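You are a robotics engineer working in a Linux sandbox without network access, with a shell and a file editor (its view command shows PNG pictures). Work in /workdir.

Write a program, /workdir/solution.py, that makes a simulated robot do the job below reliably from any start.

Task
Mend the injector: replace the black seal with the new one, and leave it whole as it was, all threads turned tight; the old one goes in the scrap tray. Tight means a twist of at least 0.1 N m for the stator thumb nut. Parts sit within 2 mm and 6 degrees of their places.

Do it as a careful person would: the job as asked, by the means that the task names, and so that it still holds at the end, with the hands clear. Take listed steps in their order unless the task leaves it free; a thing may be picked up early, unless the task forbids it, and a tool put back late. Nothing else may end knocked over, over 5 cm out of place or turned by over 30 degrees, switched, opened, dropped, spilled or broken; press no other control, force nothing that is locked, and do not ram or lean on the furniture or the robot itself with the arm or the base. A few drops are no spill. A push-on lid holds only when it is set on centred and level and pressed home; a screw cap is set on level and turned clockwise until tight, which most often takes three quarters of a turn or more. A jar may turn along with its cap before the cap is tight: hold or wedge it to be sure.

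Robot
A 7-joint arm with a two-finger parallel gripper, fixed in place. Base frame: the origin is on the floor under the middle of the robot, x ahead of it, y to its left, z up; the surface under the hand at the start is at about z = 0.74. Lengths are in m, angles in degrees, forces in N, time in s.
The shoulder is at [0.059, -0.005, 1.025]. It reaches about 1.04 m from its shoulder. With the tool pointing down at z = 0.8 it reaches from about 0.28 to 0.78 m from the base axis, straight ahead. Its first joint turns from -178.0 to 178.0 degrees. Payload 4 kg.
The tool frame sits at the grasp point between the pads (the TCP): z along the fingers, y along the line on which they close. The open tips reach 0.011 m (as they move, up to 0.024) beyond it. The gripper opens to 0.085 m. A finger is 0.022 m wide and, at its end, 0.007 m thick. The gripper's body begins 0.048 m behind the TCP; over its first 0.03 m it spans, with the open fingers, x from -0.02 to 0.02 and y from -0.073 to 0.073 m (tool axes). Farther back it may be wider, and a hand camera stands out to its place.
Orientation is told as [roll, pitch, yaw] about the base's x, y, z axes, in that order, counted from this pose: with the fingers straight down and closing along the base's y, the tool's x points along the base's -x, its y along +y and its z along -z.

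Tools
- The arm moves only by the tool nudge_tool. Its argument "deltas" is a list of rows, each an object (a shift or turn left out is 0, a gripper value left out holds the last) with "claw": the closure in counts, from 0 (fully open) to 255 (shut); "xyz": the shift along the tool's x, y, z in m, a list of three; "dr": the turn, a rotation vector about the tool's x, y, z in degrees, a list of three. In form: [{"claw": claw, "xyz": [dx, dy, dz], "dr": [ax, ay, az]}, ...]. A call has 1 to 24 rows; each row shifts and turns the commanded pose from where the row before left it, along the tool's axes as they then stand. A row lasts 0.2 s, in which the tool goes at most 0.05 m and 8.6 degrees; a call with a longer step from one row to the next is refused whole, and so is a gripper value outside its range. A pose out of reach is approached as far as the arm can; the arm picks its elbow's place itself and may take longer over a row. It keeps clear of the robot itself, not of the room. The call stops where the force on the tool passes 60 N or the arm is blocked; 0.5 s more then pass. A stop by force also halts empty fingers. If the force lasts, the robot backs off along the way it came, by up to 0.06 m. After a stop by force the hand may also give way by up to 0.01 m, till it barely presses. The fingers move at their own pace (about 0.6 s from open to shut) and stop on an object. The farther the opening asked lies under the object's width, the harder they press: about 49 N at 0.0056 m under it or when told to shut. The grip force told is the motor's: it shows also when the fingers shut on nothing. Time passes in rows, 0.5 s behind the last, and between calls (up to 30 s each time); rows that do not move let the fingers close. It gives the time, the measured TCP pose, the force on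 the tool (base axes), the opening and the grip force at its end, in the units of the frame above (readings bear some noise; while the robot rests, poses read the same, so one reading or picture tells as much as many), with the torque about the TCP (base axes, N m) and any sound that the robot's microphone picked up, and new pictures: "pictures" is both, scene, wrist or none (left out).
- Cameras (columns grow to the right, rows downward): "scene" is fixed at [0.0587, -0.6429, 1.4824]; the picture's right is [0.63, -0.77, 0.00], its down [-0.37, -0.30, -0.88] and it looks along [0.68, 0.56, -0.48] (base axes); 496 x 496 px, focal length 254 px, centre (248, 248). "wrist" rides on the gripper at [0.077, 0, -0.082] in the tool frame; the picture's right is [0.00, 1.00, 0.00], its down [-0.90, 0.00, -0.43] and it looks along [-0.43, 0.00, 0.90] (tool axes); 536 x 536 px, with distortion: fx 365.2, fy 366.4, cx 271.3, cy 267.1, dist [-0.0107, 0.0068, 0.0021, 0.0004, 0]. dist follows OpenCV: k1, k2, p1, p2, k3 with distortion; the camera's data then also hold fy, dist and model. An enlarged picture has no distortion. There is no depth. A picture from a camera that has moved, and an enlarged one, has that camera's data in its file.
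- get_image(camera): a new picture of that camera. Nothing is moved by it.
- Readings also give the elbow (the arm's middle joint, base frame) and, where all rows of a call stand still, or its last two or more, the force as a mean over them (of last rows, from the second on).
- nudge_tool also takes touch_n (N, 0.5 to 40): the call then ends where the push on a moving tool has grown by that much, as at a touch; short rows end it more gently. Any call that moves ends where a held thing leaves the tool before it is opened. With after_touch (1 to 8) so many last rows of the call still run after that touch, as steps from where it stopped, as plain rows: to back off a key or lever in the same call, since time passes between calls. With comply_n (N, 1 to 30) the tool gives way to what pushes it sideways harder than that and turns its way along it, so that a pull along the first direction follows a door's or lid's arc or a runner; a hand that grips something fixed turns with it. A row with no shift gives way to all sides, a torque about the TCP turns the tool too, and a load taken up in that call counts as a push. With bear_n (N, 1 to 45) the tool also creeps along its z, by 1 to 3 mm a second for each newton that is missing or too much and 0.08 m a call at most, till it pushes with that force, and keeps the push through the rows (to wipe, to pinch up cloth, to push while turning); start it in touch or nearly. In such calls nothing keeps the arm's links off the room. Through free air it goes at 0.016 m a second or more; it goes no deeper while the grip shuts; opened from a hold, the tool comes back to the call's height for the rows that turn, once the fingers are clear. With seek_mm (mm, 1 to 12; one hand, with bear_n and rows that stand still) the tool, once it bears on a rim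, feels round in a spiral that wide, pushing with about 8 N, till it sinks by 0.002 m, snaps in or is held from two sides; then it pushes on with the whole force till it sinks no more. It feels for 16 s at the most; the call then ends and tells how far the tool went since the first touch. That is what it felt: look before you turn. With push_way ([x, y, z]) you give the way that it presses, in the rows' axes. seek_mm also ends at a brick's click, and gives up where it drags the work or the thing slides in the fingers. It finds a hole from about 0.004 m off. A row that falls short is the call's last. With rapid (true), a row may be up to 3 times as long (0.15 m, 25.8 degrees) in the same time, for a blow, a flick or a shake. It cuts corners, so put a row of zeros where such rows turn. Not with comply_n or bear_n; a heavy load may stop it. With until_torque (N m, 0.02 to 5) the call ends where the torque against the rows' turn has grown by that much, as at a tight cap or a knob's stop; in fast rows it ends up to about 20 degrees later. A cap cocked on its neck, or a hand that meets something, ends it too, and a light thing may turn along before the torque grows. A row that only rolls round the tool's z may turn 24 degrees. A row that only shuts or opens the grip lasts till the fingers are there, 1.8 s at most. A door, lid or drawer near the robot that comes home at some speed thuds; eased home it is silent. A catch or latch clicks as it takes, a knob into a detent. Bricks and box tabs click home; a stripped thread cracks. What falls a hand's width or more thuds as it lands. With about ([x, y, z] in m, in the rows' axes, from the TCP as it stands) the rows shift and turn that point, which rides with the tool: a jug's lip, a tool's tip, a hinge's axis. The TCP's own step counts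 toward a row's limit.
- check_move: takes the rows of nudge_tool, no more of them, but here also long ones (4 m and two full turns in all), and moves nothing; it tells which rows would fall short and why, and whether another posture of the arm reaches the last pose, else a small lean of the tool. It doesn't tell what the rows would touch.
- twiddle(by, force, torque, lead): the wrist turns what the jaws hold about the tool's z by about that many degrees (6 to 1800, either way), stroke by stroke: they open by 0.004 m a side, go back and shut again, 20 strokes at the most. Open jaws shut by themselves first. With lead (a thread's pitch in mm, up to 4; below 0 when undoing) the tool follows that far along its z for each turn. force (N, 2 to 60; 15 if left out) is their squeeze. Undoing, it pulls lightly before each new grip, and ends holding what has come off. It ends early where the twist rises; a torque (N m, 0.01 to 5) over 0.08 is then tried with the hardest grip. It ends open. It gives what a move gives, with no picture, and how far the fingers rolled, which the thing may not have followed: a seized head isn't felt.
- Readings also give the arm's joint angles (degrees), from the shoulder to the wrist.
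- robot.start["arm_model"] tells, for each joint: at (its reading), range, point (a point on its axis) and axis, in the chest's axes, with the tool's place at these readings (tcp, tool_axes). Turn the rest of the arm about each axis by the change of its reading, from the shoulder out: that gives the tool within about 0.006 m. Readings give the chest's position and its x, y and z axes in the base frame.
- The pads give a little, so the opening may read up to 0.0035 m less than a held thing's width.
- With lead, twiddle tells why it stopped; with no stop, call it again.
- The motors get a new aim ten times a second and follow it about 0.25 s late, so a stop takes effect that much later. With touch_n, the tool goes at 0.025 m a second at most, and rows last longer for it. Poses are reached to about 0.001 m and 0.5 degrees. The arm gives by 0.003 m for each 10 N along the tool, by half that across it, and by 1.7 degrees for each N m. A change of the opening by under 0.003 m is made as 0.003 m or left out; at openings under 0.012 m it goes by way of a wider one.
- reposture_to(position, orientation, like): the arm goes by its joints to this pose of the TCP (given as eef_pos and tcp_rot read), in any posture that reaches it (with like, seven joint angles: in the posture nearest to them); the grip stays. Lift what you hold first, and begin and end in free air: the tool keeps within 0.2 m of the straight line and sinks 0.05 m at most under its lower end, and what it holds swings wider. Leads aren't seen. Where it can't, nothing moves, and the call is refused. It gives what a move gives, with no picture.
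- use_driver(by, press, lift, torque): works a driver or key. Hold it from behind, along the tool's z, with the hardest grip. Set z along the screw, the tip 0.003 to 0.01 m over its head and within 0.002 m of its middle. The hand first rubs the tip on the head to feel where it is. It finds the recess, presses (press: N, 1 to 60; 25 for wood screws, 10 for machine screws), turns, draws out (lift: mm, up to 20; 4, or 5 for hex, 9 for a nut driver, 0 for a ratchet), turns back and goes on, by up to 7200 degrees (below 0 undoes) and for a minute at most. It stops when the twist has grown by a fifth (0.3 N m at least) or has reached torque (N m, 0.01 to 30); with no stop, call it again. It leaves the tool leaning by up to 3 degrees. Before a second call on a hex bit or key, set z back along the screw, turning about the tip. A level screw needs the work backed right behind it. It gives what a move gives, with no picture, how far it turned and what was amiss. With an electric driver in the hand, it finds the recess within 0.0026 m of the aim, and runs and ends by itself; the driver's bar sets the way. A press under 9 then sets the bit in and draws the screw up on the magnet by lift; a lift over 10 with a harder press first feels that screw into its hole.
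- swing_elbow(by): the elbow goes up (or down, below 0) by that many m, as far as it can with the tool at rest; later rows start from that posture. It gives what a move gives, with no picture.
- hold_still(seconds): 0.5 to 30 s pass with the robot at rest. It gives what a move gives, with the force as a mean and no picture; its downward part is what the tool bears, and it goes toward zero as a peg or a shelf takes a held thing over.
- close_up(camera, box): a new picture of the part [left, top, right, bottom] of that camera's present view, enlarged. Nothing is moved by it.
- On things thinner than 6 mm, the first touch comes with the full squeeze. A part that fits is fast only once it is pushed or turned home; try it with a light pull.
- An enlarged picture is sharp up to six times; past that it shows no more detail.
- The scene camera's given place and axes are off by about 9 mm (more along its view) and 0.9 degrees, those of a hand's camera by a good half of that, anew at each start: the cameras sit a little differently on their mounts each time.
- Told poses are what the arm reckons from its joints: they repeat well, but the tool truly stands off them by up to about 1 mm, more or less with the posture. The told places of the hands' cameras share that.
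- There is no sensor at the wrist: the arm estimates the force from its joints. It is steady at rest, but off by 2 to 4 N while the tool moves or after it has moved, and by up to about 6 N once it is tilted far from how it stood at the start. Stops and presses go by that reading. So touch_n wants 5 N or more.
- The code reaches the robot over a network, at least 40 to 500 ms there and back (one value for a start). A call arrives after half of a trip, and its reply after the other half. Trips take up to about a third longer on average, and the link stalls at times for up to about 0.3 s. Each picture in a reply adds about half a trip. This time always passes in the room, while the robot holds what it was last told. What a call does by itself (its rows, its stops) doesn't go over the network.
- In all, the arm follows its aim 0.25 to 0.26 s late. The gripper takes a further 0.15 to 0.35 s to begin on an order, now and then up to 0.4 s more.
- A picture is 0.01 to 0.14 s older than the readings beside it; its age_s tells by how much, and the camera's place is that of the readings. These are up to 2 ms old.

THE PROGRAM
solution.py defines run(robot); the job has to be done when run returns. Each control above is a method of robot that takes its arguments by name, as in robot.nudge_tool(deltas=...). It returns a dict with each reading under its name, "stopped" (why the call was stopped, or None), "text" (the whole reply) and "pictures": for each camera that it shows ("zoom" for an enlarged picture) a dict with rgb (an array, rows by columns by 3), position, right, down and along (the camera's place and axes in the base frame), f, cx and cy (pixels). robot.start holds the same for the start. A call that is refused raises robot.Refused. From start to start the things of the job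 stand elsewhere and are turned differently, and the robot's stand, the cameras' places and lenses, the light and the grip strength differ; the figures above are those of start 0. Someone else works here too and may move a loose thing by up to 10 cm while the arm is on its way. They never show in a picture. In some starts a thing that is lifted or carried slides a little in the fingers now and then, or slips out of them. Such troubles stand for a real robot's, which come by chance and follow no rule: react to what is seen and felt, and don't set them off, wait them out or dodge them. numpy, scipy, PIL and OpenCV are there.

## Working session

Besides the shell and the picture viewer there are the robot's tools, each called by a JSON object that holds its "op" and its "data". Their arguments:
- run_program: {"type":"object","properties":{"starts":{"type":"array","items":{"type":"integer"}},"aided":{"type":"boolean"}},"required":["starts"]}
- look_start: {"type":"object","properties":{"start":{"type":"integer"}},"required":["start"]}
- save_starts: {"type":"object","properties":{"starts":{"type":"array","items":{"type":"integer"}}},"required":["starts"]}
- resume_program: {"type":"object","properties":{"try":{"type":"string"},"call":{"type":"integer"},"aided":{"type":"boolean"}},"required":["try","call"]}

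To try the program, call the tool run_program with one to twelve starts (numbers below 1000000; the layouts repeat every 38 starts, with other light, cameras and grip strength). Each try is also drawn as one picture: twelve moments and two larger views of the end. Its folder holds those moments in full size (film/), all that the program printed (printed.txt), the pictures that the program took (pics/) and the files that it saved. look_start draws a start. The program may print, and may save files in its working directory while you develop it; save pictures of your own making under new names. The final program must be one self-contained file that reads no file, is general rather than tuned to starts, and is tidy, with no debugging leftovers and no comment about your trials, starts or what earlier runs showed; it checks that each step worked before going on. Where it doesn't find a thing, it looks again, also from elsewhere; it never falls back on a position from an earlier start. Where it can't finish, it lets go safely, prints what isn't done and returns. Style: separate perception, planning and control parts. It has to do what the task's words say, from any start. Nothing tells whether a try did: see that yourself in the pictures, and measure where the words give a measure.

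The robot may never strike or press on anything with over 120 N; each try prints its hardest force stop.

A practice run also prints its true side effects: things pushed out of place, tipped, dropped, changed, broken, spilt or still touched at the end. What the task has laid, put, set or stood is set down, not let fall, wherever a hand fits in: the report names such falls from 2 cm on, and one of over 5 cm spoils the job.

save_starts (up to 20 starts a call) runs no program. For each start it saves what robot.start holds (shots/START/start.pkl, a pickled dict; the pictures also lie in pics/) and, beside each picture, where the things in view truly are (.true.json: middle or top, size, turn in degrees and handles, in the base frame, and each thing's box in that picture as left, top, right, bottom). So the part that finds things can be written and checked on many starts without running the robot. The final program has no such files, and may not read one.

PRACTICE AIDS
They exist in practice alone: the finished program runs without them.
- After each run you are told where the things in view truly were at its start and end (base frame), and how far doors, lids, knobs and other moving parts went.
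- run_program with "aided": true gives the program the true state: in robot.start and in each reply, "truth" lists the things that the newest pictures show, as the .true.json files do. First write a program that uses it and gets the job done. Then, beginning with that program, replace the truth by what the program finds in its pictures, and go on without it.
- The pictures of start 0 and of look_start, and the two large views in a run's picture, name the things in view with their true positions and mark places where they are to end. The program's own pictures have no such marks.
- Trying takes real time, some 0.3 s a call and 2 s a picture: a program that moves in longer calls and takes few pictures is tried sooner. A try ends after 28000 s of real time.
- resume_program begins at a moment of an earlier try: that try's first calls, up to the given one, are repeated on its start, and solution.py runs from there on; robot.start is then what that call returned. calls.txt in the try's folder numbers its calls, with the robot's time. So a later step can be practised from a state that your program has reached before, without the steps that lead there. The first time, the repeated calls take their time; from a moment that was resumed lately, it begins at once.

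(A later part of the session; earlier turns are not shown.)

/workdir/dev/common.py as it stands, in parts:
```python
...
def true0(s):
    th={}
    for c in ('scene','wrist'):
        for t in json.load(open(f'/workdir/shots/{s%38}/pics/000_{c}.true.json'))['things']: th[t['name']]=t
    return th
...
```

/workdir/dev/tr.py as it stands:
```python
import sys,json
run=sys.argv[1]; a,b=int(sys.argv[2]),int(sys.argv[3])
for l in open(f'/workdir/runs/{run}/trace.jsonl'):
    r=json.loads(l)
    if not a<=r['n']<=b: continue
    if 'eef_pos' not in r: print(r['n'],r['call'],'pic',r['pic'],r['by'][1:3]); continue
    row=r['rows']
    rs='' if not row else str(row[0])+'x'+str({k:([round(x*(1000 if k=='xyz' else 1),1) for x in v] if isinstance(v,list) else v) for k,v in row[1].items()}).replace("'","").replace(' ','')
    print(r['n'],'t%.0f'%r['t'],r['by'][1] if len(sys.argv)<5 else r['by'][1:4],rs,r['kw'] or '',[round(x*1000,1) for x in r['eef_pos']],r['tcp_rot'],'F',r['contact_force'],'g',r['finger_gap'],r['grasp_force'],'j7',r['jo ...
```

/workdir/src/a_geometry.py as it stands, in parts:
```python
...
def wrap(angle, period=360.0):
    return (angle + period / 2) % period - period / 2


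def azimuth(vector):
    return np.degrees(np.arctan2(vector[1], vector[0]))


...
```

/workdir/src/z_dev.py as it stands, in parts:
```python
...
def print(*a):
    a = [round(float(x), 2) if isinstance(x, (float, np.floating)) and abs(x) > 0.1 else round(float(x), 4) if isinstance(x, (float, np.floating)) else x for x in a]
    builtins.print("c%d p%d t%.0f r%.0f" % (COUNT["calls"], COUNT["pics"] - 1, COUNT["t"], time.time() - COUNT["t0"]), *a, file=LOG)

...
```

View /workdir/dev/a.png

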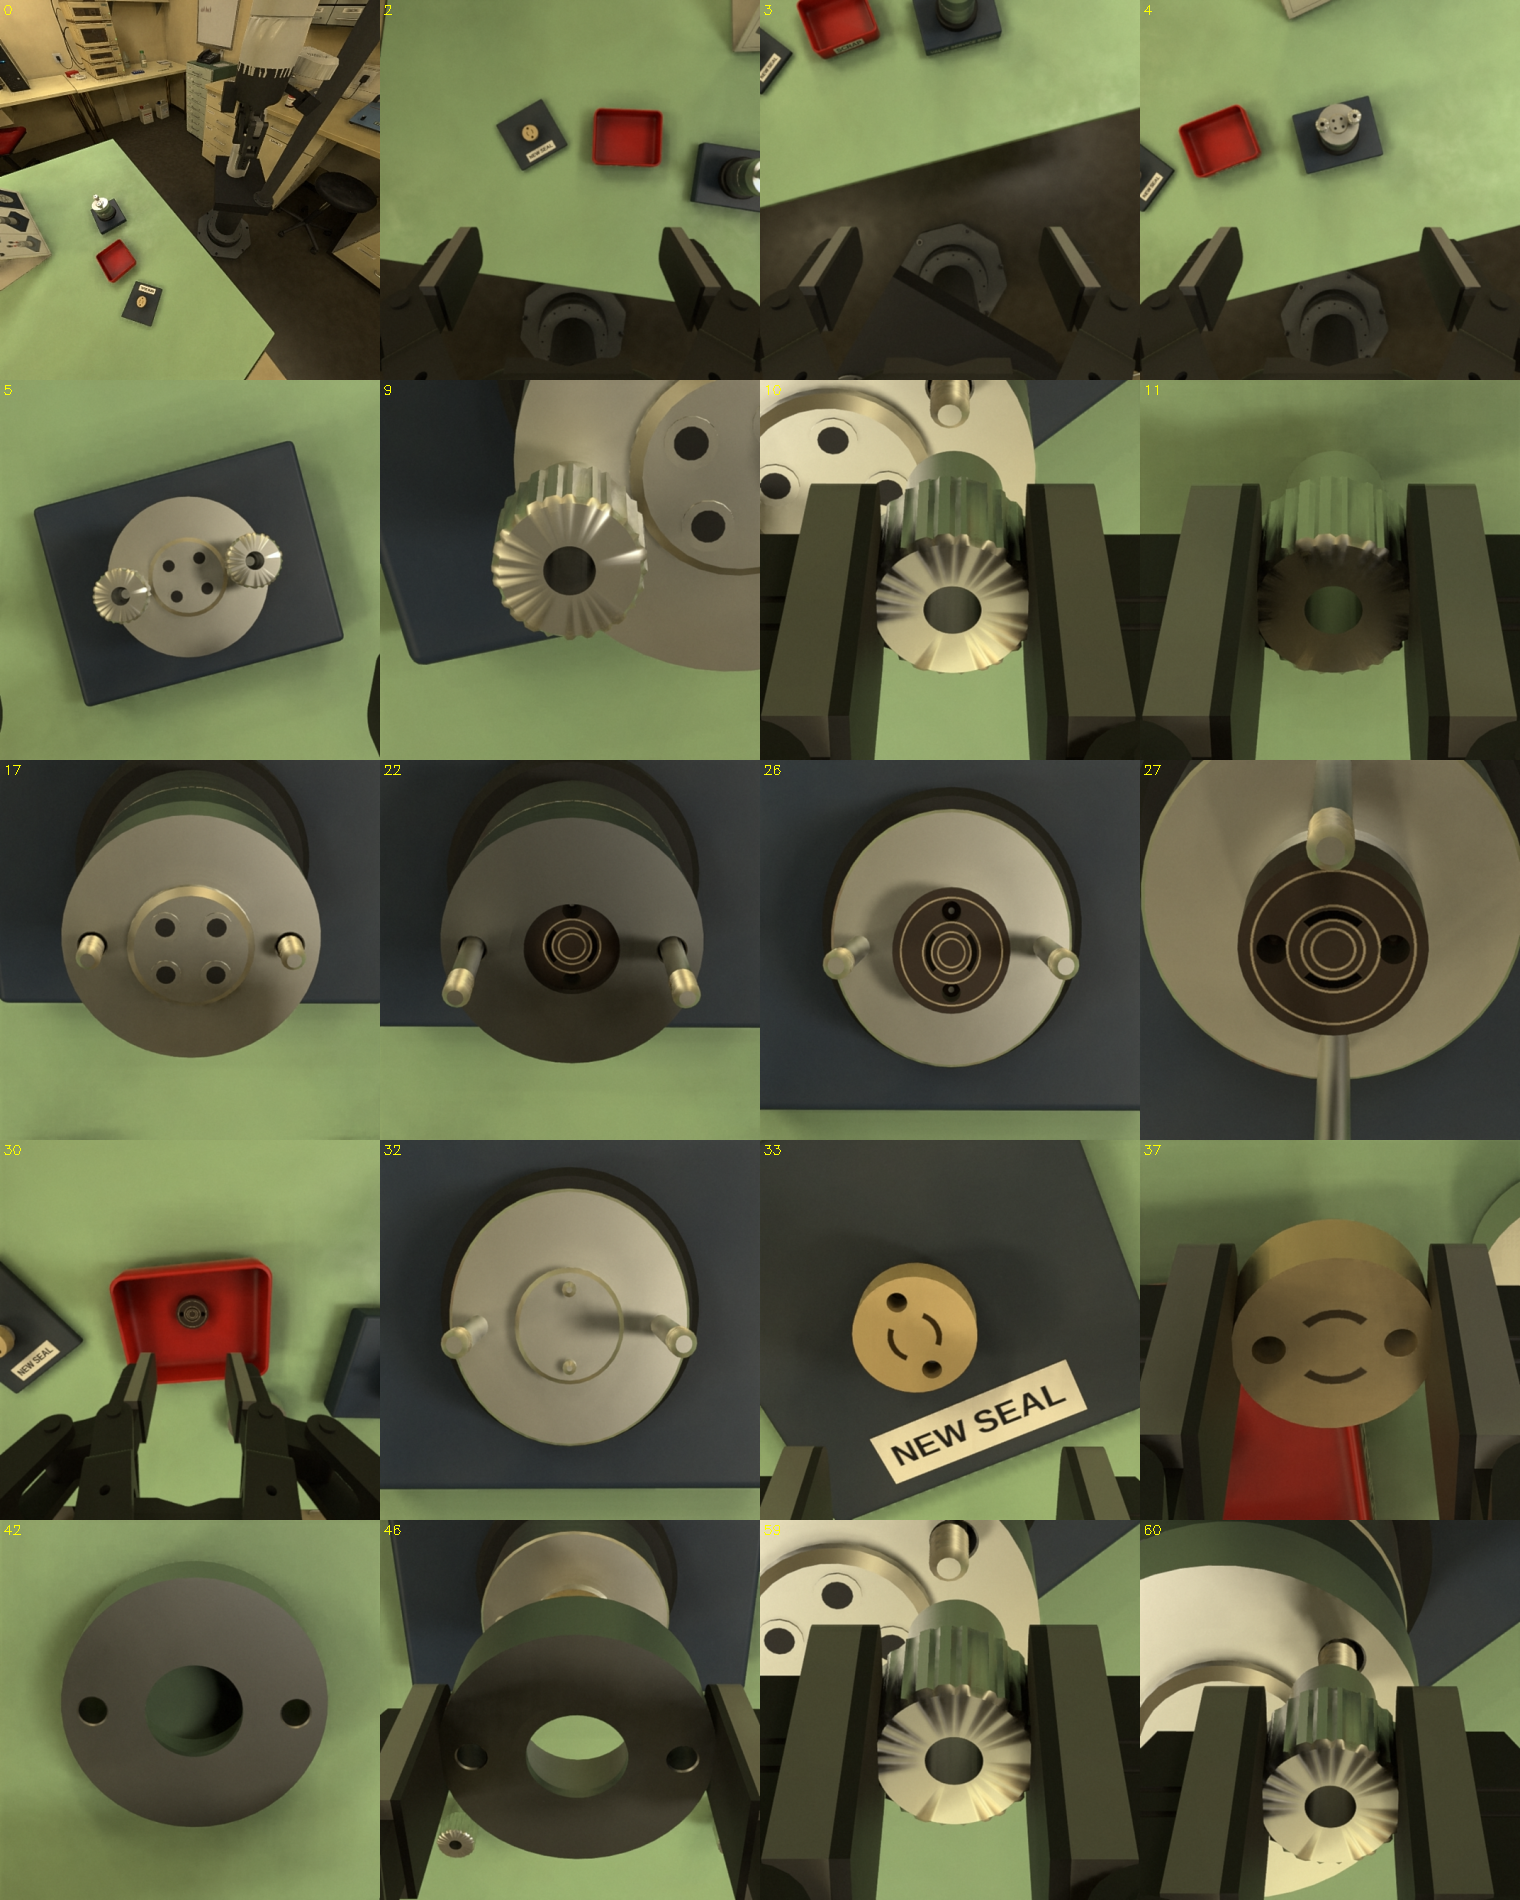

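```bash
cd /workdir && for s in 0 1 5 10 37; do echo "start $s: $(grep -E 'stroke [0-9]' runs/010_start$s/log.txt | awk '{printf "%s ", $7}')"; grep -E ' (pull|fit thumb|screw) ' runs/010_start$s/log.txt | cut -c1-110 | awk '{$1=$2=$3=$4=""; printf "%s |", $0}'; echo; done; python3 dev/tr.py 010_start5 17 40 | cut -c1-230; for r in 011_start5 012_start5; do cat runs/$r/log.txt | cut -c1-250 | tail -30; done
```

```text
start 0: 1.2 0.7 0.5 1.3 1.2 0.6 4.7 1.3 0.7 0.8 1.2 0.7 0.8 3.1 
    fit thumb nut True [ 0.07 -0.51 5.48] [-1.3, -1.2, 0.8] |    screw 0 -0.9 None [0.51, 0.03, -0.04] |    pull 0.0 |    screw 1 -0.9 None [0.36, -0.2, -0.03] |    pull 0.0 |    screw 2 -0.5 None [0.43, -0.12, 0.03] |    screw 3 -1.2 None [0.52, -0.25, 0.02] |    screw 4 -0.7 None [0.17, 0.21, 0.03] |    screw 5 -0.9 None [0.44, -0.31, 0.06] |    screw 6 -1.0 stopped in row 13: the torque grew by the amount asked; the commanded pose is |
start 1: 1.4 0.9 1.1 1.1 1.2 0.3 4.4 1.4 0.5 0.1 1.4 0.8 0.8 3.4 
    fit thumb nut True [-0.56 -0.61 6.11] [0.6, -0.2, 1.0] |    screw 0 -0.9 None [0.18, 0.05, -0.05] |    pull 0.0 |    screw 1 0.2 None [0.17, -0.01, -0.04] |    pull 0.1 |    screw 2 -1.7 None [0.47, 0.16, 0.07] |    screw 3 -1.8 None [0.19, 0.16, -0.03] |    screw 4 -0.3 None [0.22, 0.06, -0.11] |    screw 5 -1.9 None [0.36, 0.18, 0.03] |    screw 6 -0.1 None [0.19, 0.24, 0.12] |    screw 7 -0.4 stopped in row 3: the torque grew by the amount asked; the commanded pose is |
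start 5: 0.9 1.5 1.4 0.9 2.5 0.8 3.4 1.0 1.1 1.2 1.2 2.1 2.3 3.3 
    fit thumb nut True [-0.86 -0.16 5.84] [0.2, 0.6, 0.6] |    screw 0 -0.8 None [0.06, 0.18, -0.02] |    pull 0.1 |    screw 1 -1.1 None [0.08, 0.11, 0.02] |    pull 0.1 |    screw 2 -0.2 None [-0.04, -0.08, -0.02] |    screw 3 -1.3 None [0.09, 0.08, 0.16] |    screw 4 0.2 None [-0.01, 0.36, 0.19] |    screw 5 -0.5 None [-0.12, 0.05, 0.14] |    screw 6 -1.1 stopped in row 13: the torque grew by the amount asked; the commanded pose is |
start 10: 1.2 1.2 0.4 0.8 0.4 2.1 0.5 4.7 1.0 0.4 0.7 0.5 0.5 0.6 0.5 4.3 
    fit thumb nut False [-0.44 0.82 11.33] [-5.5, 4.6, 24.4] |    screw 0 -2.7 None [0.34, -0.26, 0.06] |    pull 0.3 |    screw 1 -2.3 None [0.22, -0.21, 0.02] |    pull 6.1 |    screw 2 0.9 stopped in row 2: the held thing left the tool; the commanded pose is now the |
start 37: 1.1 1.3 1.4 1.5 1.5 1.3 4.4 1.5 1.7 1.7 1.1 1.3 1.7 4.5 
    fit thumb nut True [ 0.5 -0.77 5.88] [1.3, 0.1, 1.7] |    screw 0 -0.7 None [-0.14, -0.05, 0.1] |    pull 0.0 |    screw 1 -1.0 None [-0.06, -0.12, 0.15] |    pull 0.1 |    screw 2 -1.9 None [-0.01, -0.08, 0.19] |    screw 3 -1.5 None [-0.07, -0.19, 0.18] |    screw 4 -1.8 None [-0.14, 0.08, 0.16] |    screw 5 -1.5 None [-0.1, 0.04, 0.11] |    screw 6 -1.3 None [-0.1, 0.11, 0.27] |    screw 7 -2.6 stopped in row 4: the torque grew by the amount asked; the commanded pose is |
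17 close_up pic 9 ['sight', 'unscrew']
18 t42 move 12x{xyz:[1.7,-0.0,1.4],dr:[-0.0,0.0,7.7]}  [583.1, 358.2, 891.7] [-0.3, -0.3, 119.0] F [-0.9, 0.3, -0.4] g 0.0335 0.1 j7 -82.6  
19 t44 move 8x{xyz:[0.0,-0.0,0.5],dr:[-0.0,-0.0,7.5],claw:177}  [583.6, 357.4, 887.7] [0.4, -0.3, 58.7] F [-1.5, 1.9, -0.2] g 0.0265 0.0 j7 -138.2  
20 t46 move 5x{xyz:[0.0,-0.0,3.2],dr:[0.0,-0.0,-0.0]} {'touch_n': 9} [583.8, 357.9, 871.3] [0.4, -0.3, 58.8] F [-0.8, 0.4, 0.0] g 0.0265 0.0 j7 -137.6  
21 t47 move 1x{xyz:[0.1,-0.1,-0.7],dr:[0.0,0.0,0.0]}  [583.8, 358.3, 872.8] [0.4, -0.3, 58.8] F [-0.1, 0.9, 0.0] g 0.0265 0.1 j7 -137.7  
22 t48 move 1x{xyz:[0.3,-0.2,0.2],dr:[0.0,0.0,0.0]}  [584.0, 357.2, 871.8] [0.4, -0.3, 58.8] F [0.2, 1.3, -0.8] g 0.0265 0.0 j7 -137.5  
23 t49 move 1x{xyz:[-0.2,0.2,-0.4],dr:[-0.0,-0.0,-0.0]}  [584.0, 358.2, 873.1] [0.4, -0.3, 58.8] F [0.3, 0.6, -0.9] g 0.0265 0.2 j7 -137.7  
24 t56 unscrew 15x{claw:255}  [583.0, 357.2, 874.0] [0.1, 0.1, 4.1] F [-4.3, -1.5, -10.4] g 0.0156 42.0 j7 127.4  
25 t62 unscrew 15x{xyz:[0,0,3.4]}  [582.7, 358.0, 873.4] [-0.1, -0.1, 59.0] F [-1.0, -0.1, 0.5] g 0.025 0.2 j7 -130.2  
26 t68 unscrew 15x{claw:255}  [582.8, 357.2, 874.9] [0.2, 0.0, 4.1] F [-5.7, -1.4, -9.0] g 0.016 41.8 j7 123.3  
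27 t74 unscrew 15x{xyz:[0,0,3.4]}  [583.8, 358.1, 874.1] [-0.1, -0.3, 58.8] F [-0.6, 2.0, 0.3] g 0.025 0.0 j7 -128.5  
28 t81 unscrew 15x{claw:255}  [582.7, 357.2, 875.5] [0.2, 0.0, 4.2] F [-4.6, -2.0, -6.6] g 0.016 41.9 j7 125.7  
29 t87 unscrew 15x{xyz:[0,0,3.4]}  [583.1, 358.2, 874.7] [0.1, -0.4, 58.8] F [0.5, 0.6, 0.0] g 0.025 0.1 j7 -132.1  
30 t94 unscrew 15x{claw:255}  [583.1, 357.2, 875.6] [0.3, -0.1, 4.1] F [-3.2, -1.9, -9.9] g 0.0156 42.2 j7 125.6  
31 t100 unscrew 15x{xyz:[0,0,3.4]}  [583.2, 358.6, 874.4] [0.1, -0.2, 58.6] F [-0.6, 0.9, -1.2] g 0.025 0.2 j7 -132.4  
32 t106 unscrew 15x{claw:255}  [582.9, 357.3, 876.9] [0.1, -0.1, 4.1] F [-3.8, -0.9, -7.6] g 0.016 41.8 j7 125.7  
33 t112 unscrew 15x{xyz:[0,0,3.4]}  [583.5, 358.2, 876.0] [0.1, -0.3, 58.6] F [0.3, 0.9, -0.6] g 0.025 0.1 j7 -132.2  
34 t118 unscrew 15x{claw:255}  [583.1, 357.3, 876.8] [0.0, -0.1, 4.4] F [-4.8, -1.0, -9.9] g 0.016 42.0 j7 126.0  
35 t125 unscrew 15x{xyz:[0,0,3.4]}  [583.3, 357.7, 876.3] [0.1, -0.4, 58.4] F [0.2, 1.0, 0.1] g 0.025 0.1 j7 -131.5  
36 t132 unscrew 15x{claw:255}  [582.8, 357.8, 879.7] [0.5, -0.2, 3.7] F [-1.1, 0.6, 0.5] g 0.016 42.4 j7 123.7  
37 t133 move 1x{xyz:[0.0,-0.0,-4.0],dr:[0.0,-0.0,0.0]}  [583.3, 357.6, 883.5] [0.5, -0.2, 3.7] F [-0.4, 0.8, -0.7] g 0.016 42.4 j7 124.0  
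38 t135 move 3x{xyz:[-0.0,0.0,-4.7],dr:[0.0,-0.0,0.0]}  [583.5, 357.7, 898.5] [0.5, -0.2, 3.7] F [0.0, 0.8, -1.5] g 0.016 41.9 j7 124.7  
39 close_up pic 10 ['inspect', 'park']
40 t140 move 19x{xyz:[6.4,-3.1,0.0],dr:[0.0,-0.0,8.0]}  [466.7, 291.2, 898.4] [-0.1, 0.2, -148.2] F [0.0, 0.3, -1.4] g 0.016 41.4 j7 -23.6  
c140 p25 t534 r839 in hand new seal [-0.37 -0.04  1.53] 0.13 2.68 0.0254
c140 p25 t534 r839 VARIANT 0 0.5 5 0.0254 [([0.367, 0.604, 0.76], -8.0, 3)] [([0.367, 0.605, 0.764], -8.0, 3)]
c147 p26 t544 r851     locate new seal 0.9 [1. 1. 1. 1.]
c147 p26 t544 r851 sight new seal [0.21 0.53 0.81]
c157 p27 t555 r862     locate new seal 0.79 [1.   1.   0.78 0.92]
c157 p27 t555 r862 in hand new seal [-0.14 -0.58  1.36] -0.19 0.0839 0.025
c159 p28 t556 r865     locate new seal 0.79 [1.   1.   0.73 0.9 ]
c159 p28 t556 r865 in hand new seal [-0.14 -0.51  1.32] -0.2 0.15 0.025
c159 p28 t556 r865 VARIANT 0 -2.5 5 0.025 [([0.368, 0.606, 0.76], -8.0, 0)] [([0.367, 0.605, 0.764], -8.0, 0)]
c166 p29 t566 r876     locate new seal 0.89 [1.   1.   0.99 1.  ]
c166 p29 t566 r876 sight new seal [0.05 1.01 0.96]
c174 p30 t575 r886     locate new seal 0.73 [1.   0.71 0.75 0.91]
c174 p30 t575 r886 in hand new seal [ 0.19 -0.25  1.05] -0.38 2.41 0.025
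c176 p31 t576 r890     locate new seal 0.72 [1.   0.7  0.71 0.99]
c176 p31 t576 r890 in hand new seal [ 0.16 -0.25  1.01] -0.33 2.34 0.025
c176 p31 t576 r890 VARIANT 30 -2.5 5 0.025 [([0.368, 0.606, 0.76], -8.0, 2)] [([0.368, 0.606, 0.764], -9.0, 2)]
c183 p32 t586 r903     locate new seal 0.9 [1.   1.   0.99 1.  ]
c183 p32 t586 r903 sight new seal [0.37 0.09 0.86]
c191 p33 t595 r914     locate new seal 0.79 [1.   1.   0.78 0.9 ]
c191 p33 t595 r914 in hand new seal [-0.04  0.03 -0.01] -0.12 0.24 0.025
c193 p34 t597 r917     locate new seal 0.79 [1.   1.   0.77 0.96]
c193 p34 t597 r917 in hand new seal [-0.1   0.04  0.04] -0.1 0.23 0.025
c193 p34 t597 r917 VARIANT 0 -4.5 14 0.025 [([0.368, 0.606, 0.76], -9.0, 0)] [([0.368, 0.606, 0.763], -9.0, 0)]
c200 p35 t608 r933     locate new seal 0.89 [1.   1.   0.99 1.  ]
c200 p35 t608 r933 sight new seal [-0.15  0.51  0.68]
c208 p36 t617 r944     locate new seal 0.78 [1.   1.   0.79 0.97]
c208 p36 t617 r944 in hand new seal [0.2  0.04 1.13] -0.12 1.68 0.0254
c210 p37 t619 r948     locate new seal 0.76 [1.   1.   0.75 0.87]
c210 p37 t619 r948 in hand new seal [0.13 0.04 1.02] -0.2 1.68 0.0254
c210 p37 t619 r948 VARIANT 90 -2.5 5 0.0254 [([0.368, 0.607, 0.76], -9.0, 2)] [([0.368, 0.607, 0.764], -9.0, 2)]
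c42 p22 t705 r625 step [([0.582, 0.358, 0.846], -77.0, 0), ([0.554, 0.203, 0.751], 176.0, 0)] [([0.597, 0.343, 0.791], -45.0, 0)] 872.0 122.3 [-0.11, -0.05, 0.23] 0.016
c42 p22 t705 r625 
c44 p23 t707 r631 step [([0.582, 0.358, 0.846], -80.0, 0)] [([0.597, 0.343, 0.791], -45.0, 0)] 872.0 118.3 [-0.04, 0.17, 0.5] 0.016
c44 p23 t707 r631 
c46 p24 t709 r638 step [([0.582, 0.358, 0.846], -83.0, 0)] [([0.597, 0.343, 0.791], -45.0, 0)] 872.0 114.3 [0.03, 0.11, 0.17] 0.016
c46 p24 t709 r638 
c48 p25 t710 r643 step [([0.582, 0.358, 0.846], -84.0, 0)] [([0.597, 0.343, 0.791], -45.0, 0)] 872.0 110.3 [-0.04, -0.18, 0.15] 0.0164
c48 p25 t710 r643 
c50 p26 t712 r649 step [([0.582, 0.358, 0.846], -84.0, 0)] [([0.597, 0.343, 0.791], -45.0, 0)] 872.0 106.1 [0.05, -0.09, 0.21] 0.0168
c50 p26 t712 r649 
c52 p27 t714 r655 step [([0.582, 0.358, 0.846], -85.0, 0)] [([0.597, 0.343, 0.791], -45.0, 0)] 872.0 102.2 [-0.1, 0.02, 0.24] 0.0168
c52 p27 t714 r655 
c54 p28 t716 r660 step [([0.582, 0.358, 0.846], -85.0, 0)] [([0.597, 0.343, 0.791], -45.0, 0)] 872.0 98.1 [0.03, -0.17, 0.0] 0.0168
c54 p28 t716 r660 
c56 p29 t717 r665 step [([0.582, 0.358, 0.846], -85.0, 0)] [([0.597, 0.343, 0.791], -45.0, 0)] 872.0 93.9 [-0.23, 0.25, 0.19] 0.0168
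c56 p29 t717 r665 
c58 p30 t719 r671 step [([0.582, 0.358, 0.846], -85.0, 0)] [([0.597, 0.343, 0.791], -45.0, 0)] 872.0 90.1 [0.02, 0.01, 0.2] 0.0168
c58 p30 t719 r671 
c60 p31 t721 r676 step [([0.582, 0.358, 0.846], -85.0, 0)] [([0.597, 0.343, 0.791], -45.0, 0)] 871.9 85.7 [-0.15, 0.11, 0.06] 0.0168
c60 p31 t721 r676 
c62 p32 t723 r682 step [([0.582, 0.358, 0.846], -85.0, 0)] [([0.597, 0.343, 0.791], -45.0, 0)] 871.9 81.7 [-0.03, 0.07, -0.1] 0.0164
c62 p32 t723 r682 
c64 p33 t724 r687 step [([0.582, 0.358, 0.846], -85.0, 0)] [([0.597, 0.343, 0.791], -45.0, 0)] 871.9 77.8 [-0.24, -0.02, 0.04] 0.016
c64 p33 t724 r687 
c66 p34 t726 r692 step [([0.582, 0.358, 0.846], -85.0, 0)] [([0.597, 0.343, 0.791], -45.0, 0)] 871.9 73.8 [-0.05, 0.2, 0.07] 0.0156
c66 p34 t726 r692 
c68 p35 t728 r698 step [([0.582, 0.358, 0.846], -85.0, 0)] [([0.597, 0.343, 0.791], -45.0, 0)] 871.9 70.2 [-0.2, 0.11, 0.26] 0.016
c68 p35 t728 r698 
c70 p36 t730 r704 step [([0.582, 0.358, 0.846], -86.0, 0)] [([0.597, 0.343, 0.791], -45.0, 0)] 871.9 66.3 [0.12, 0.18, 0.35] 0.016
c70 p36 t730 r704 
```

```bash
cd /workdir && python3 dev/tr.py 010_start5 260 302 | cut -c1-250; grep -h twiddle runs/010_start*/trace.jsonl runs/01[12]*/trace.jsonl runs/00*/trace.jsonl | python3 -c "
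import sys,json
for l in sys.stdin:
    r=json.loads(l)
    if r['call']=='twiddle': print({k:v for k,v in r.items() if k in('t','kw','fingers rolled','strokes','stopped','finger_gap','real') or k not in ('eef_pos','tcp_rot','contact_force','wrist_torque','grasp_force','joint angles','n','call','rows','pic','by')})
"
```

```text
260 close_up pic 59 ['inspect', 'fit']
261 t519 move 1x{xyz:[0.1,0.0,0.0],dr:[0.0,-0.0,0.0]}  [581.9, 357.8, 898.7] [0.4, 0.2, 3.9] F [-1.6, -0.8, 0.1] g 0.0156 41.4 j7 125.6  
262 t520 move 1x{xyz:[-0.0,0.0,17.4],dr:[0.0,0.0,0.0]}  [582.3, 357.3, 881.5] [0.4, 0.1, 3.9] F [-0.1, 0.0, 0.0] g 0.0156 41.9 j7 125.0  
263 t521 move 1x{xyz:[-0.5,-0.1,-0.2],dr:[0.0,0.0,0.0]}  [583.4, 357.3, 881.2] [0.4, 0.2, 3.9] F [-0.2, 0.8, -0.8] g 0.0156 41.7 j7 125.2  
264 t522 move 1x{xyz:[0.1,-0.1,-0.4],dr:[0.0,0.0,0.0]}  [583.0, 357.4, 881.4] [0.4, 0.2, 3.9] F [0.2, 0.6, -0.2] g 0.0156 41.7 j7 125.1  
265 t523 move 1x{xyz:[-0.1,-0.2,-0.3],dr:[0.0,0.0,0.0]}  [582.6, 357.6, 882.8] [0.4, 0.2, 3.9] F [-0.2, -0.1, -0.9] g 0.0156 41.9 j7 124.8  
266 t524 move 1x{xyz:[-0.3,-0.3,0.6],dr:[0.0,-0.0,0.0]}  [582.7, 357.3, 882.1] [0.4, 0.2, 3.9] F [-0.9, 0.1, -0.5] g 0.0156 41.6 j7 124.8  
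267 t525 move 1x{xyz:[-0.3,-0.1,0.1],dr:[0.0,0.0,0.0]}  [583.3, 357.6, 881.1] [0.4, 0.2, 3.9] F [0.2, 1.6, 0.4] g 0.0156 41.8 j7 124.8  
268 t526 move 1x{xyz:[0.1,-0.3,-0.5],dr:[0.0,0.0,0.0]}  [583.5, 357.3, 882.3] [0.4, 0.2, 3.9] F [-0.4, 1.1, 0.6] g 0.0156 41.8 j7 124.9  
269 t527 move 1x{xyz:[0.2,-0.1,0.3],dr:[0.0,0.0,-0.0]}  [583.3, 356.8, 881.9] [0.4, 0.2, 3.9] F [-0.3, 1.0, 0.8] g 0.0156 41.9 j7 124.9  
270 close_up pic 60 ['fit', 'nut_on']
271 t529 move 5x{xyz:[0.0,0.0,3.9],dr:[0.0,-0.0,0.0]} {'touch_n': 6} [582.3, 357.0, 876.7] [0.4, 0.2, 3.9] F [0.2, 0.6, 0.6] g 0.0156 41.9 j7 124.6 stopped in row 4: the force on the tool changed by as much as was aske 
272 close_up pic 61 ['fit', 'nut_on']
273 t531 screw 2x{claw:255}  [582.3, 357.0, 876.7] [0.4, 0.2, 3.9] F [-2.5, 0.6, 4.6] g 0.0156 41.8 j7 124.7  
274 t536 screw 13x{dr:[0,0,23.5]} {'until_torque': 0.3} [582.6, 357.0, 875.9] [0.2, -0.4, 58.7] F [-3.0, -0.2, 3.3] g 0.0156 41.3 j7 -131.2  
275 t537 move 1x{xyz:[-0.0,0.0,-7.0],dr:[0.0,0.0,0.0]}  [582.6, 357.0, 876.0] [0.2, -0.3, 58.7] F [0.4, 1.6, -9.1] g 0.0156 42.0 j7 -131.3  
276 t538 move 1x{xyz:[0.0,0.0,7.0],dr:[0.0,0.0,0.0]}  [582.6, 357.0, 875.9] [0.2, -0.4, 58.7] F [-2.6, -0.5, 0.6] g 0.0156 41.6 j7 -131.3  
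277 t544 screw 15x{xyz:[0,0,-2.4]}  [583.6, 356.7, 876.3] [0.5, 0.0, 3.8] F [-0.4, 0.0, 0.0] g 0.025 0.1 j7 123.8  
278 close_up pic 62 ['screw', 'nut_on']
279 t546 screw 2x{claw:255}  [583.3, 357.2, 876.2] [0.5, -0.1, 3.6] F [-1.2, -0.4, 5.0] g 0.0164 41.7 j7 123.6  
280 t554 screw 13x{dr:[0,0,23.5]} {'until_torque': 0.3} [582.9, 357.5, 875.2] [0.1, -0.6, 59.0] F [-1.8, 1.9, 3.3] g 0.0156 41.6 j7 -128.9  
281 t555 move 1x{xyz:[-0.0,-0.0,-7.0],dr:[0.0,0.0,0.0]}  [582.9, 357.6, 875.3] [0.1, -0.4, 59.0] F [0.9, 3.2, -6.4] g 0.0156 41.9 j7 -129.0  
282 t556 move 1x{xyz:[0.0,0.0,7.0],dr:[0.0,0.0,0.0]}  [582.9, 357.6, 875.3] [0.1, -0.5, 59.0] F [-1.2, 2.3, 3.1] g 0.0156 41.7 j7 -129.0  
283 t562 screw 15x{xyz:[0,0,-2.4]}  [582.4, 356.3, 874.8] [0.3, 0.0, 3.9] F [-0.7, 0.0, -0.2] g 0.025 0.2 j7 126.2  
284 t564 screw 2x{claw:255}  [582.8, 357.0, 875.9] [0.4, -0.2, 3.7] F [-0.7, -0.7, 4.3] g 0.0164 41.6 j7 126.0  
285 t570 screw 13x{dr:[0,0,23.5]} {'until_torque': 0.3} [582.7, 357.1, 874.6] [0.2, -0.5, 58.8] F [-1.7, 1.1, 3.5] g 0.0156 41.9 j7 -128.4  
286 t576 screw 15x{xyz:[0,0,-2.4]}  [583.1, 356.5, 875.1] [0.4, 0.0, 3.6] F [-0.2, 0.2, 0.7] g 0.025 0.1 j7 124.2  
287 t578 screw 2x{claw:255}  [583.3, 357.0, 875.1] [0.5, -0.1, 3.8] F [-0.3, -0.3, 5.1] g 0.0164 41.6 j7 124.4  
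288 t583 screw 13x{dr:[0,0,23.5]} {'until_torque': 0.3} [582.8, 357.3, 873.8] [0.2, -0.4, 58.9] F [-1.7, 2.4, 3.3] g 0.016 42.1 j7 -130.7  
289 t590 screw 15x{xyz:[0,0,-2.4]}  [583.4, 356.1, 873.5] [0.5, 0.0, 3.9] F [-0.2, 0.5, -0.4] g 0.025 0.1 j7 124.6  
290 t591 screw 2x{claw:255}  [583.4, 357.1, 875.1] [0.4, 0.0, 3.9] F [-1.8, 0.8, 6.3] g 0.0164 41.5 j7 124.6  
291 t596 screw 13x{dr:[0,0,23.5]} {'until_torque': 0.3} [582.7, 357.4, 873.7] [0.2, -0.4, 59.0] F [-1.6, 1.7, 3.7] g 0.016 41.8 j7 -130.7  
292 t603 screw 15x{xyz:[0,0,-2.4]}  [583.9, 356.3, 873.3] [0.4, 0.1, 3.8] F [-0.7, -0.7, 0.3] g 0.025 0.0 j7 124.8  
293 close_up pic 63 ['screw', 'nut_on']
294 t605 screw 2x{claw:255}  [583.6, 357.2, 873.6] [0.4, 0.0, 3.7] F [0.8, 0.2, 4.4] g 0.0164 42.2 j7 124.6  
295 t610 screw 13x{dr:[0,0,23.5]} {'until_torque': 0.3} [583.0, 357.6, 872.8] [0.1, -0.5, 58.9] F [-2.0, 1.9, 4.0] g 0.0156 42.4 j7 -129.9  
296 t616 screw 15x{xyz:[0,0,-2.4]}  [583.1, 356.6, 872.6] [0.4, 0.0, 3.9] F [-0.1, 0.7, 0.5] g 0.025 0.0 j7 122.9  
297 t618 screw 2x{claw:255}  [582.9, 357.1, 872.5] [0.5, 0.0, 3.9] F [-1.9, 0.1, 6.1] g 0.0164 41.5 j7 122.9  
298 t625 screw 13x{dr:[0,0,23.5]} {'until_torque': 0.3} [582.5, 357.2, 871.5] [0.1, -0.5, 59.0] F [-1.0, 0.9, 1.4] g 0.016 42.4 j7 -127.9 stopped in row 13: the torque grew by the amount asked; the commanded  
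299 t627 nut_on  {'seconds': 1} [582.5, 357.2, 871.5] [0.1, -0.5, 59.1] F [-0.4, 0.3, 0.9] g 0.016 41.9 j7 -127.8  
300 t628 grip 1x{claw:180}  [582.5, 357.2, 871.5] [0.1, -0.5, 59.1] F [-0.5, 0.1, 0.8] g 0.025 0.0 j7 -127.8  
301 t646 nut_on  {'by': 200, 'torque': 0.2, 'lead': 0.7} [582.3, 357.2, 871.5] [0.1, -0.5, 48.4] F [0.1, 0.8, 0.4] g 0.025 0.0 j7 -138.3 the twist at the wrist rose to the torque asked for 
302 t647 move 2x{xyz:[-0.1,0.0,-15.0],dr:[-0.0,0.0,-0.0]}  [582.6, 356.9, 901.4] [0.0, -0.5, 48.4] F [0.4, 0.8, -0.2] g 0.025 0.1 j7 -139.8  
{'stopped': 'the twist at the wrist rose to the torque asked for', 't': 626.6, 'mean force': [-1.16, -1.79, -0.05], 'finger_gap': 0.0248, 'fingers rolled': 2.0, 'strokes': 2, 'kw': {'by': 200, 'torque': 0.2, 'lead': 0.7}, 'real': 1173.8}
{'stopped': 'the twist at the wrist rose to the torque asked for', 't': 586.4, 'mean force': [0.17, -0.56, 0.77], 'finger_gap': 0.0249, 'fingers rolled': 1.0, 'strokes': 2, 'kw': {'by': 200, 'torque': 0.2, 'lead': 0.7}, 'real': 1244.0}
{'stopped': 'the jaws are shut, and hold nothing', 't': 666.9, 'mean force': [0.41, -0.77, -0.98], 'finger_gap': 0.0, 'stops so far': '1, the hardest at 62 N', 'fingers rolled': 0.0, 'strokes': 0, 'kw': {'by': 200, 'torque': 0.2, 'lead': 0.7}, 'real': 1435.4}
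{'stopped': 'the twist at the wrist rose to the torque asked for', 't': 621.1, 'mean force': [-0.9, 0.75, 0.46], 'finger_gap': 0.0248, 'fingers rolled': 2.0, 'strokes': 2, 'kw': {'by': 200, 'torque': 0.2, 'lead': 0.7}, 'real': 1259.4}
{'stopped': 'the twist at the wrist rose to the torque asked for', 't': 645.5, 'mean force': [0.15, 0.65, 0.35], 'finger_gap': 0.025, 'fingers rolled': 2.0, 'strokes': 2, 'kw': {'by': 200, 'torque': 0.2, 'lead': 0.7}, 'real': 1290.3}
{'stopped': 'the twist at the wrist rose to the torque asked for', 't': 648.8, 'mean force': [-0.03, 0.23, -0.62], 'finger_gap': 0.0257, 'fingers rolled': 617.0, 'strokes': 5, 'kw': {'by': 900, 'torque': 0.12, 'lead': 0.8}, 'real': 466.8}
{'stopped': 'the twist at the wrist rose to the torque asked for', 't': 661.3, 'mean force': [-0.8, 0.37, 1.26], 'finger_gap': 0.025, 'fingers rolled': 2.0, 'strokes': 2, 'kw': {'by': 200, 'torque': 0.2, 'lead': 0.8}, 'real': 490.9}
{'stopped': 'the twist at the wrist rose to the torque asked for', 't': 673.7, 'mean force': [-0.53, 1.45, -0.37], 'finger_gap': 0.025, 'fingers rolled': 1.0, 'strokes': 2, 'kw': {'by': 200, 'torque': 0.3, 'lead': 0.8}, 'real': 514.4}
```

```bash
cd /workdir && cat > dev/t6.py <<'E'
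exec(open('/workdir/dev/common.py').read())
for s in range(38):
    th=true0(s); o=[]
    for n in ('valve stand','new seal'):
        if n in th: t=th[n]; o.append('%s %.0f'%(n[:5],wrap(t['yaw']-azimuth(t['centre']))))
    print(s,o,end='; ')
print(set(n for s in range(38) for n in true0(s)))
E
python3 dev/t6.py; grep -h "" runs/010_start5/report.txt 2>/dev/null | head -30; ls runs/010_start5
```

```text
0 ['valve -42']; 1 ['valve -118', 'new s -94']; 2 ['valve -67']; 3 ['valve -122', 'new s -106']; 4 ['valve -120', 'new s -129']; 5 ['valve -75', 'new s -66']; 6 ['valve -88', 'new s -107']; 7 ['valve -59', 'new s -97']; 8 ['valve -40', 'new s -103']; 9 ['valve -104', 'new s -80']; 10 ['valve -61', 'new s -133']; 11 ['valve -104', 'new s -140']; 12 ['valve -78', 'new s -86']; 13 ['valve -129', 'new s -76']; 14 ['valve -116', 'new s -88']; 15 ['valve -83', 'new s -121']; 16 ['valve -84', 'new s -125']; 17 ['valve -101', 'new s -86']; 18 ['valve -123', 'new s -89']; 19 ['valve -70', 'new s -76']; 20 ['valve -73', 'new s -124']; 21 ['valve -107']; 22 ['valve -73']; 23 ['valve -22', 'new s -120']; 24 ['valve -40', 'new s -127']; 25 ['valve -16', 'new s -91']; 26 ['valve -142', 'new s -114']; 27 ['valve -71']; 28 ['valve -45', 'new s -94']; 29 ['valve -106']; 30 ['valve -111', 'new s -93']; 31 ['valve -50']; 32 ['valve -67', 'new s -131']; 33 ['valve -2', 'new s -86']; 34 ['valve -101', 'new s -94']; 35 ['valve -136', 'new s -113']; 36 ['valve -23', 'new s -92']; 37 ['valve -92', 'new s -111']; {'stator thumb nut', 'scrap', 'seal board', 'new seal', 'valve stand', 'scrap tray', 'stator ring', 'stator head'}
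calls.txt
film
film.png
log.txt
notes.pkl
pics
printed.txt
solution.py
state0.pkl
state1.pkl
state10.pkl
state11.pkl
state12.pkl
state2.pkl
state3.pkl
state4.pkl
state5.pkl
state6.pkl
state7.pkl
state8.pkl
state9.pkl
trace.jsonl
```

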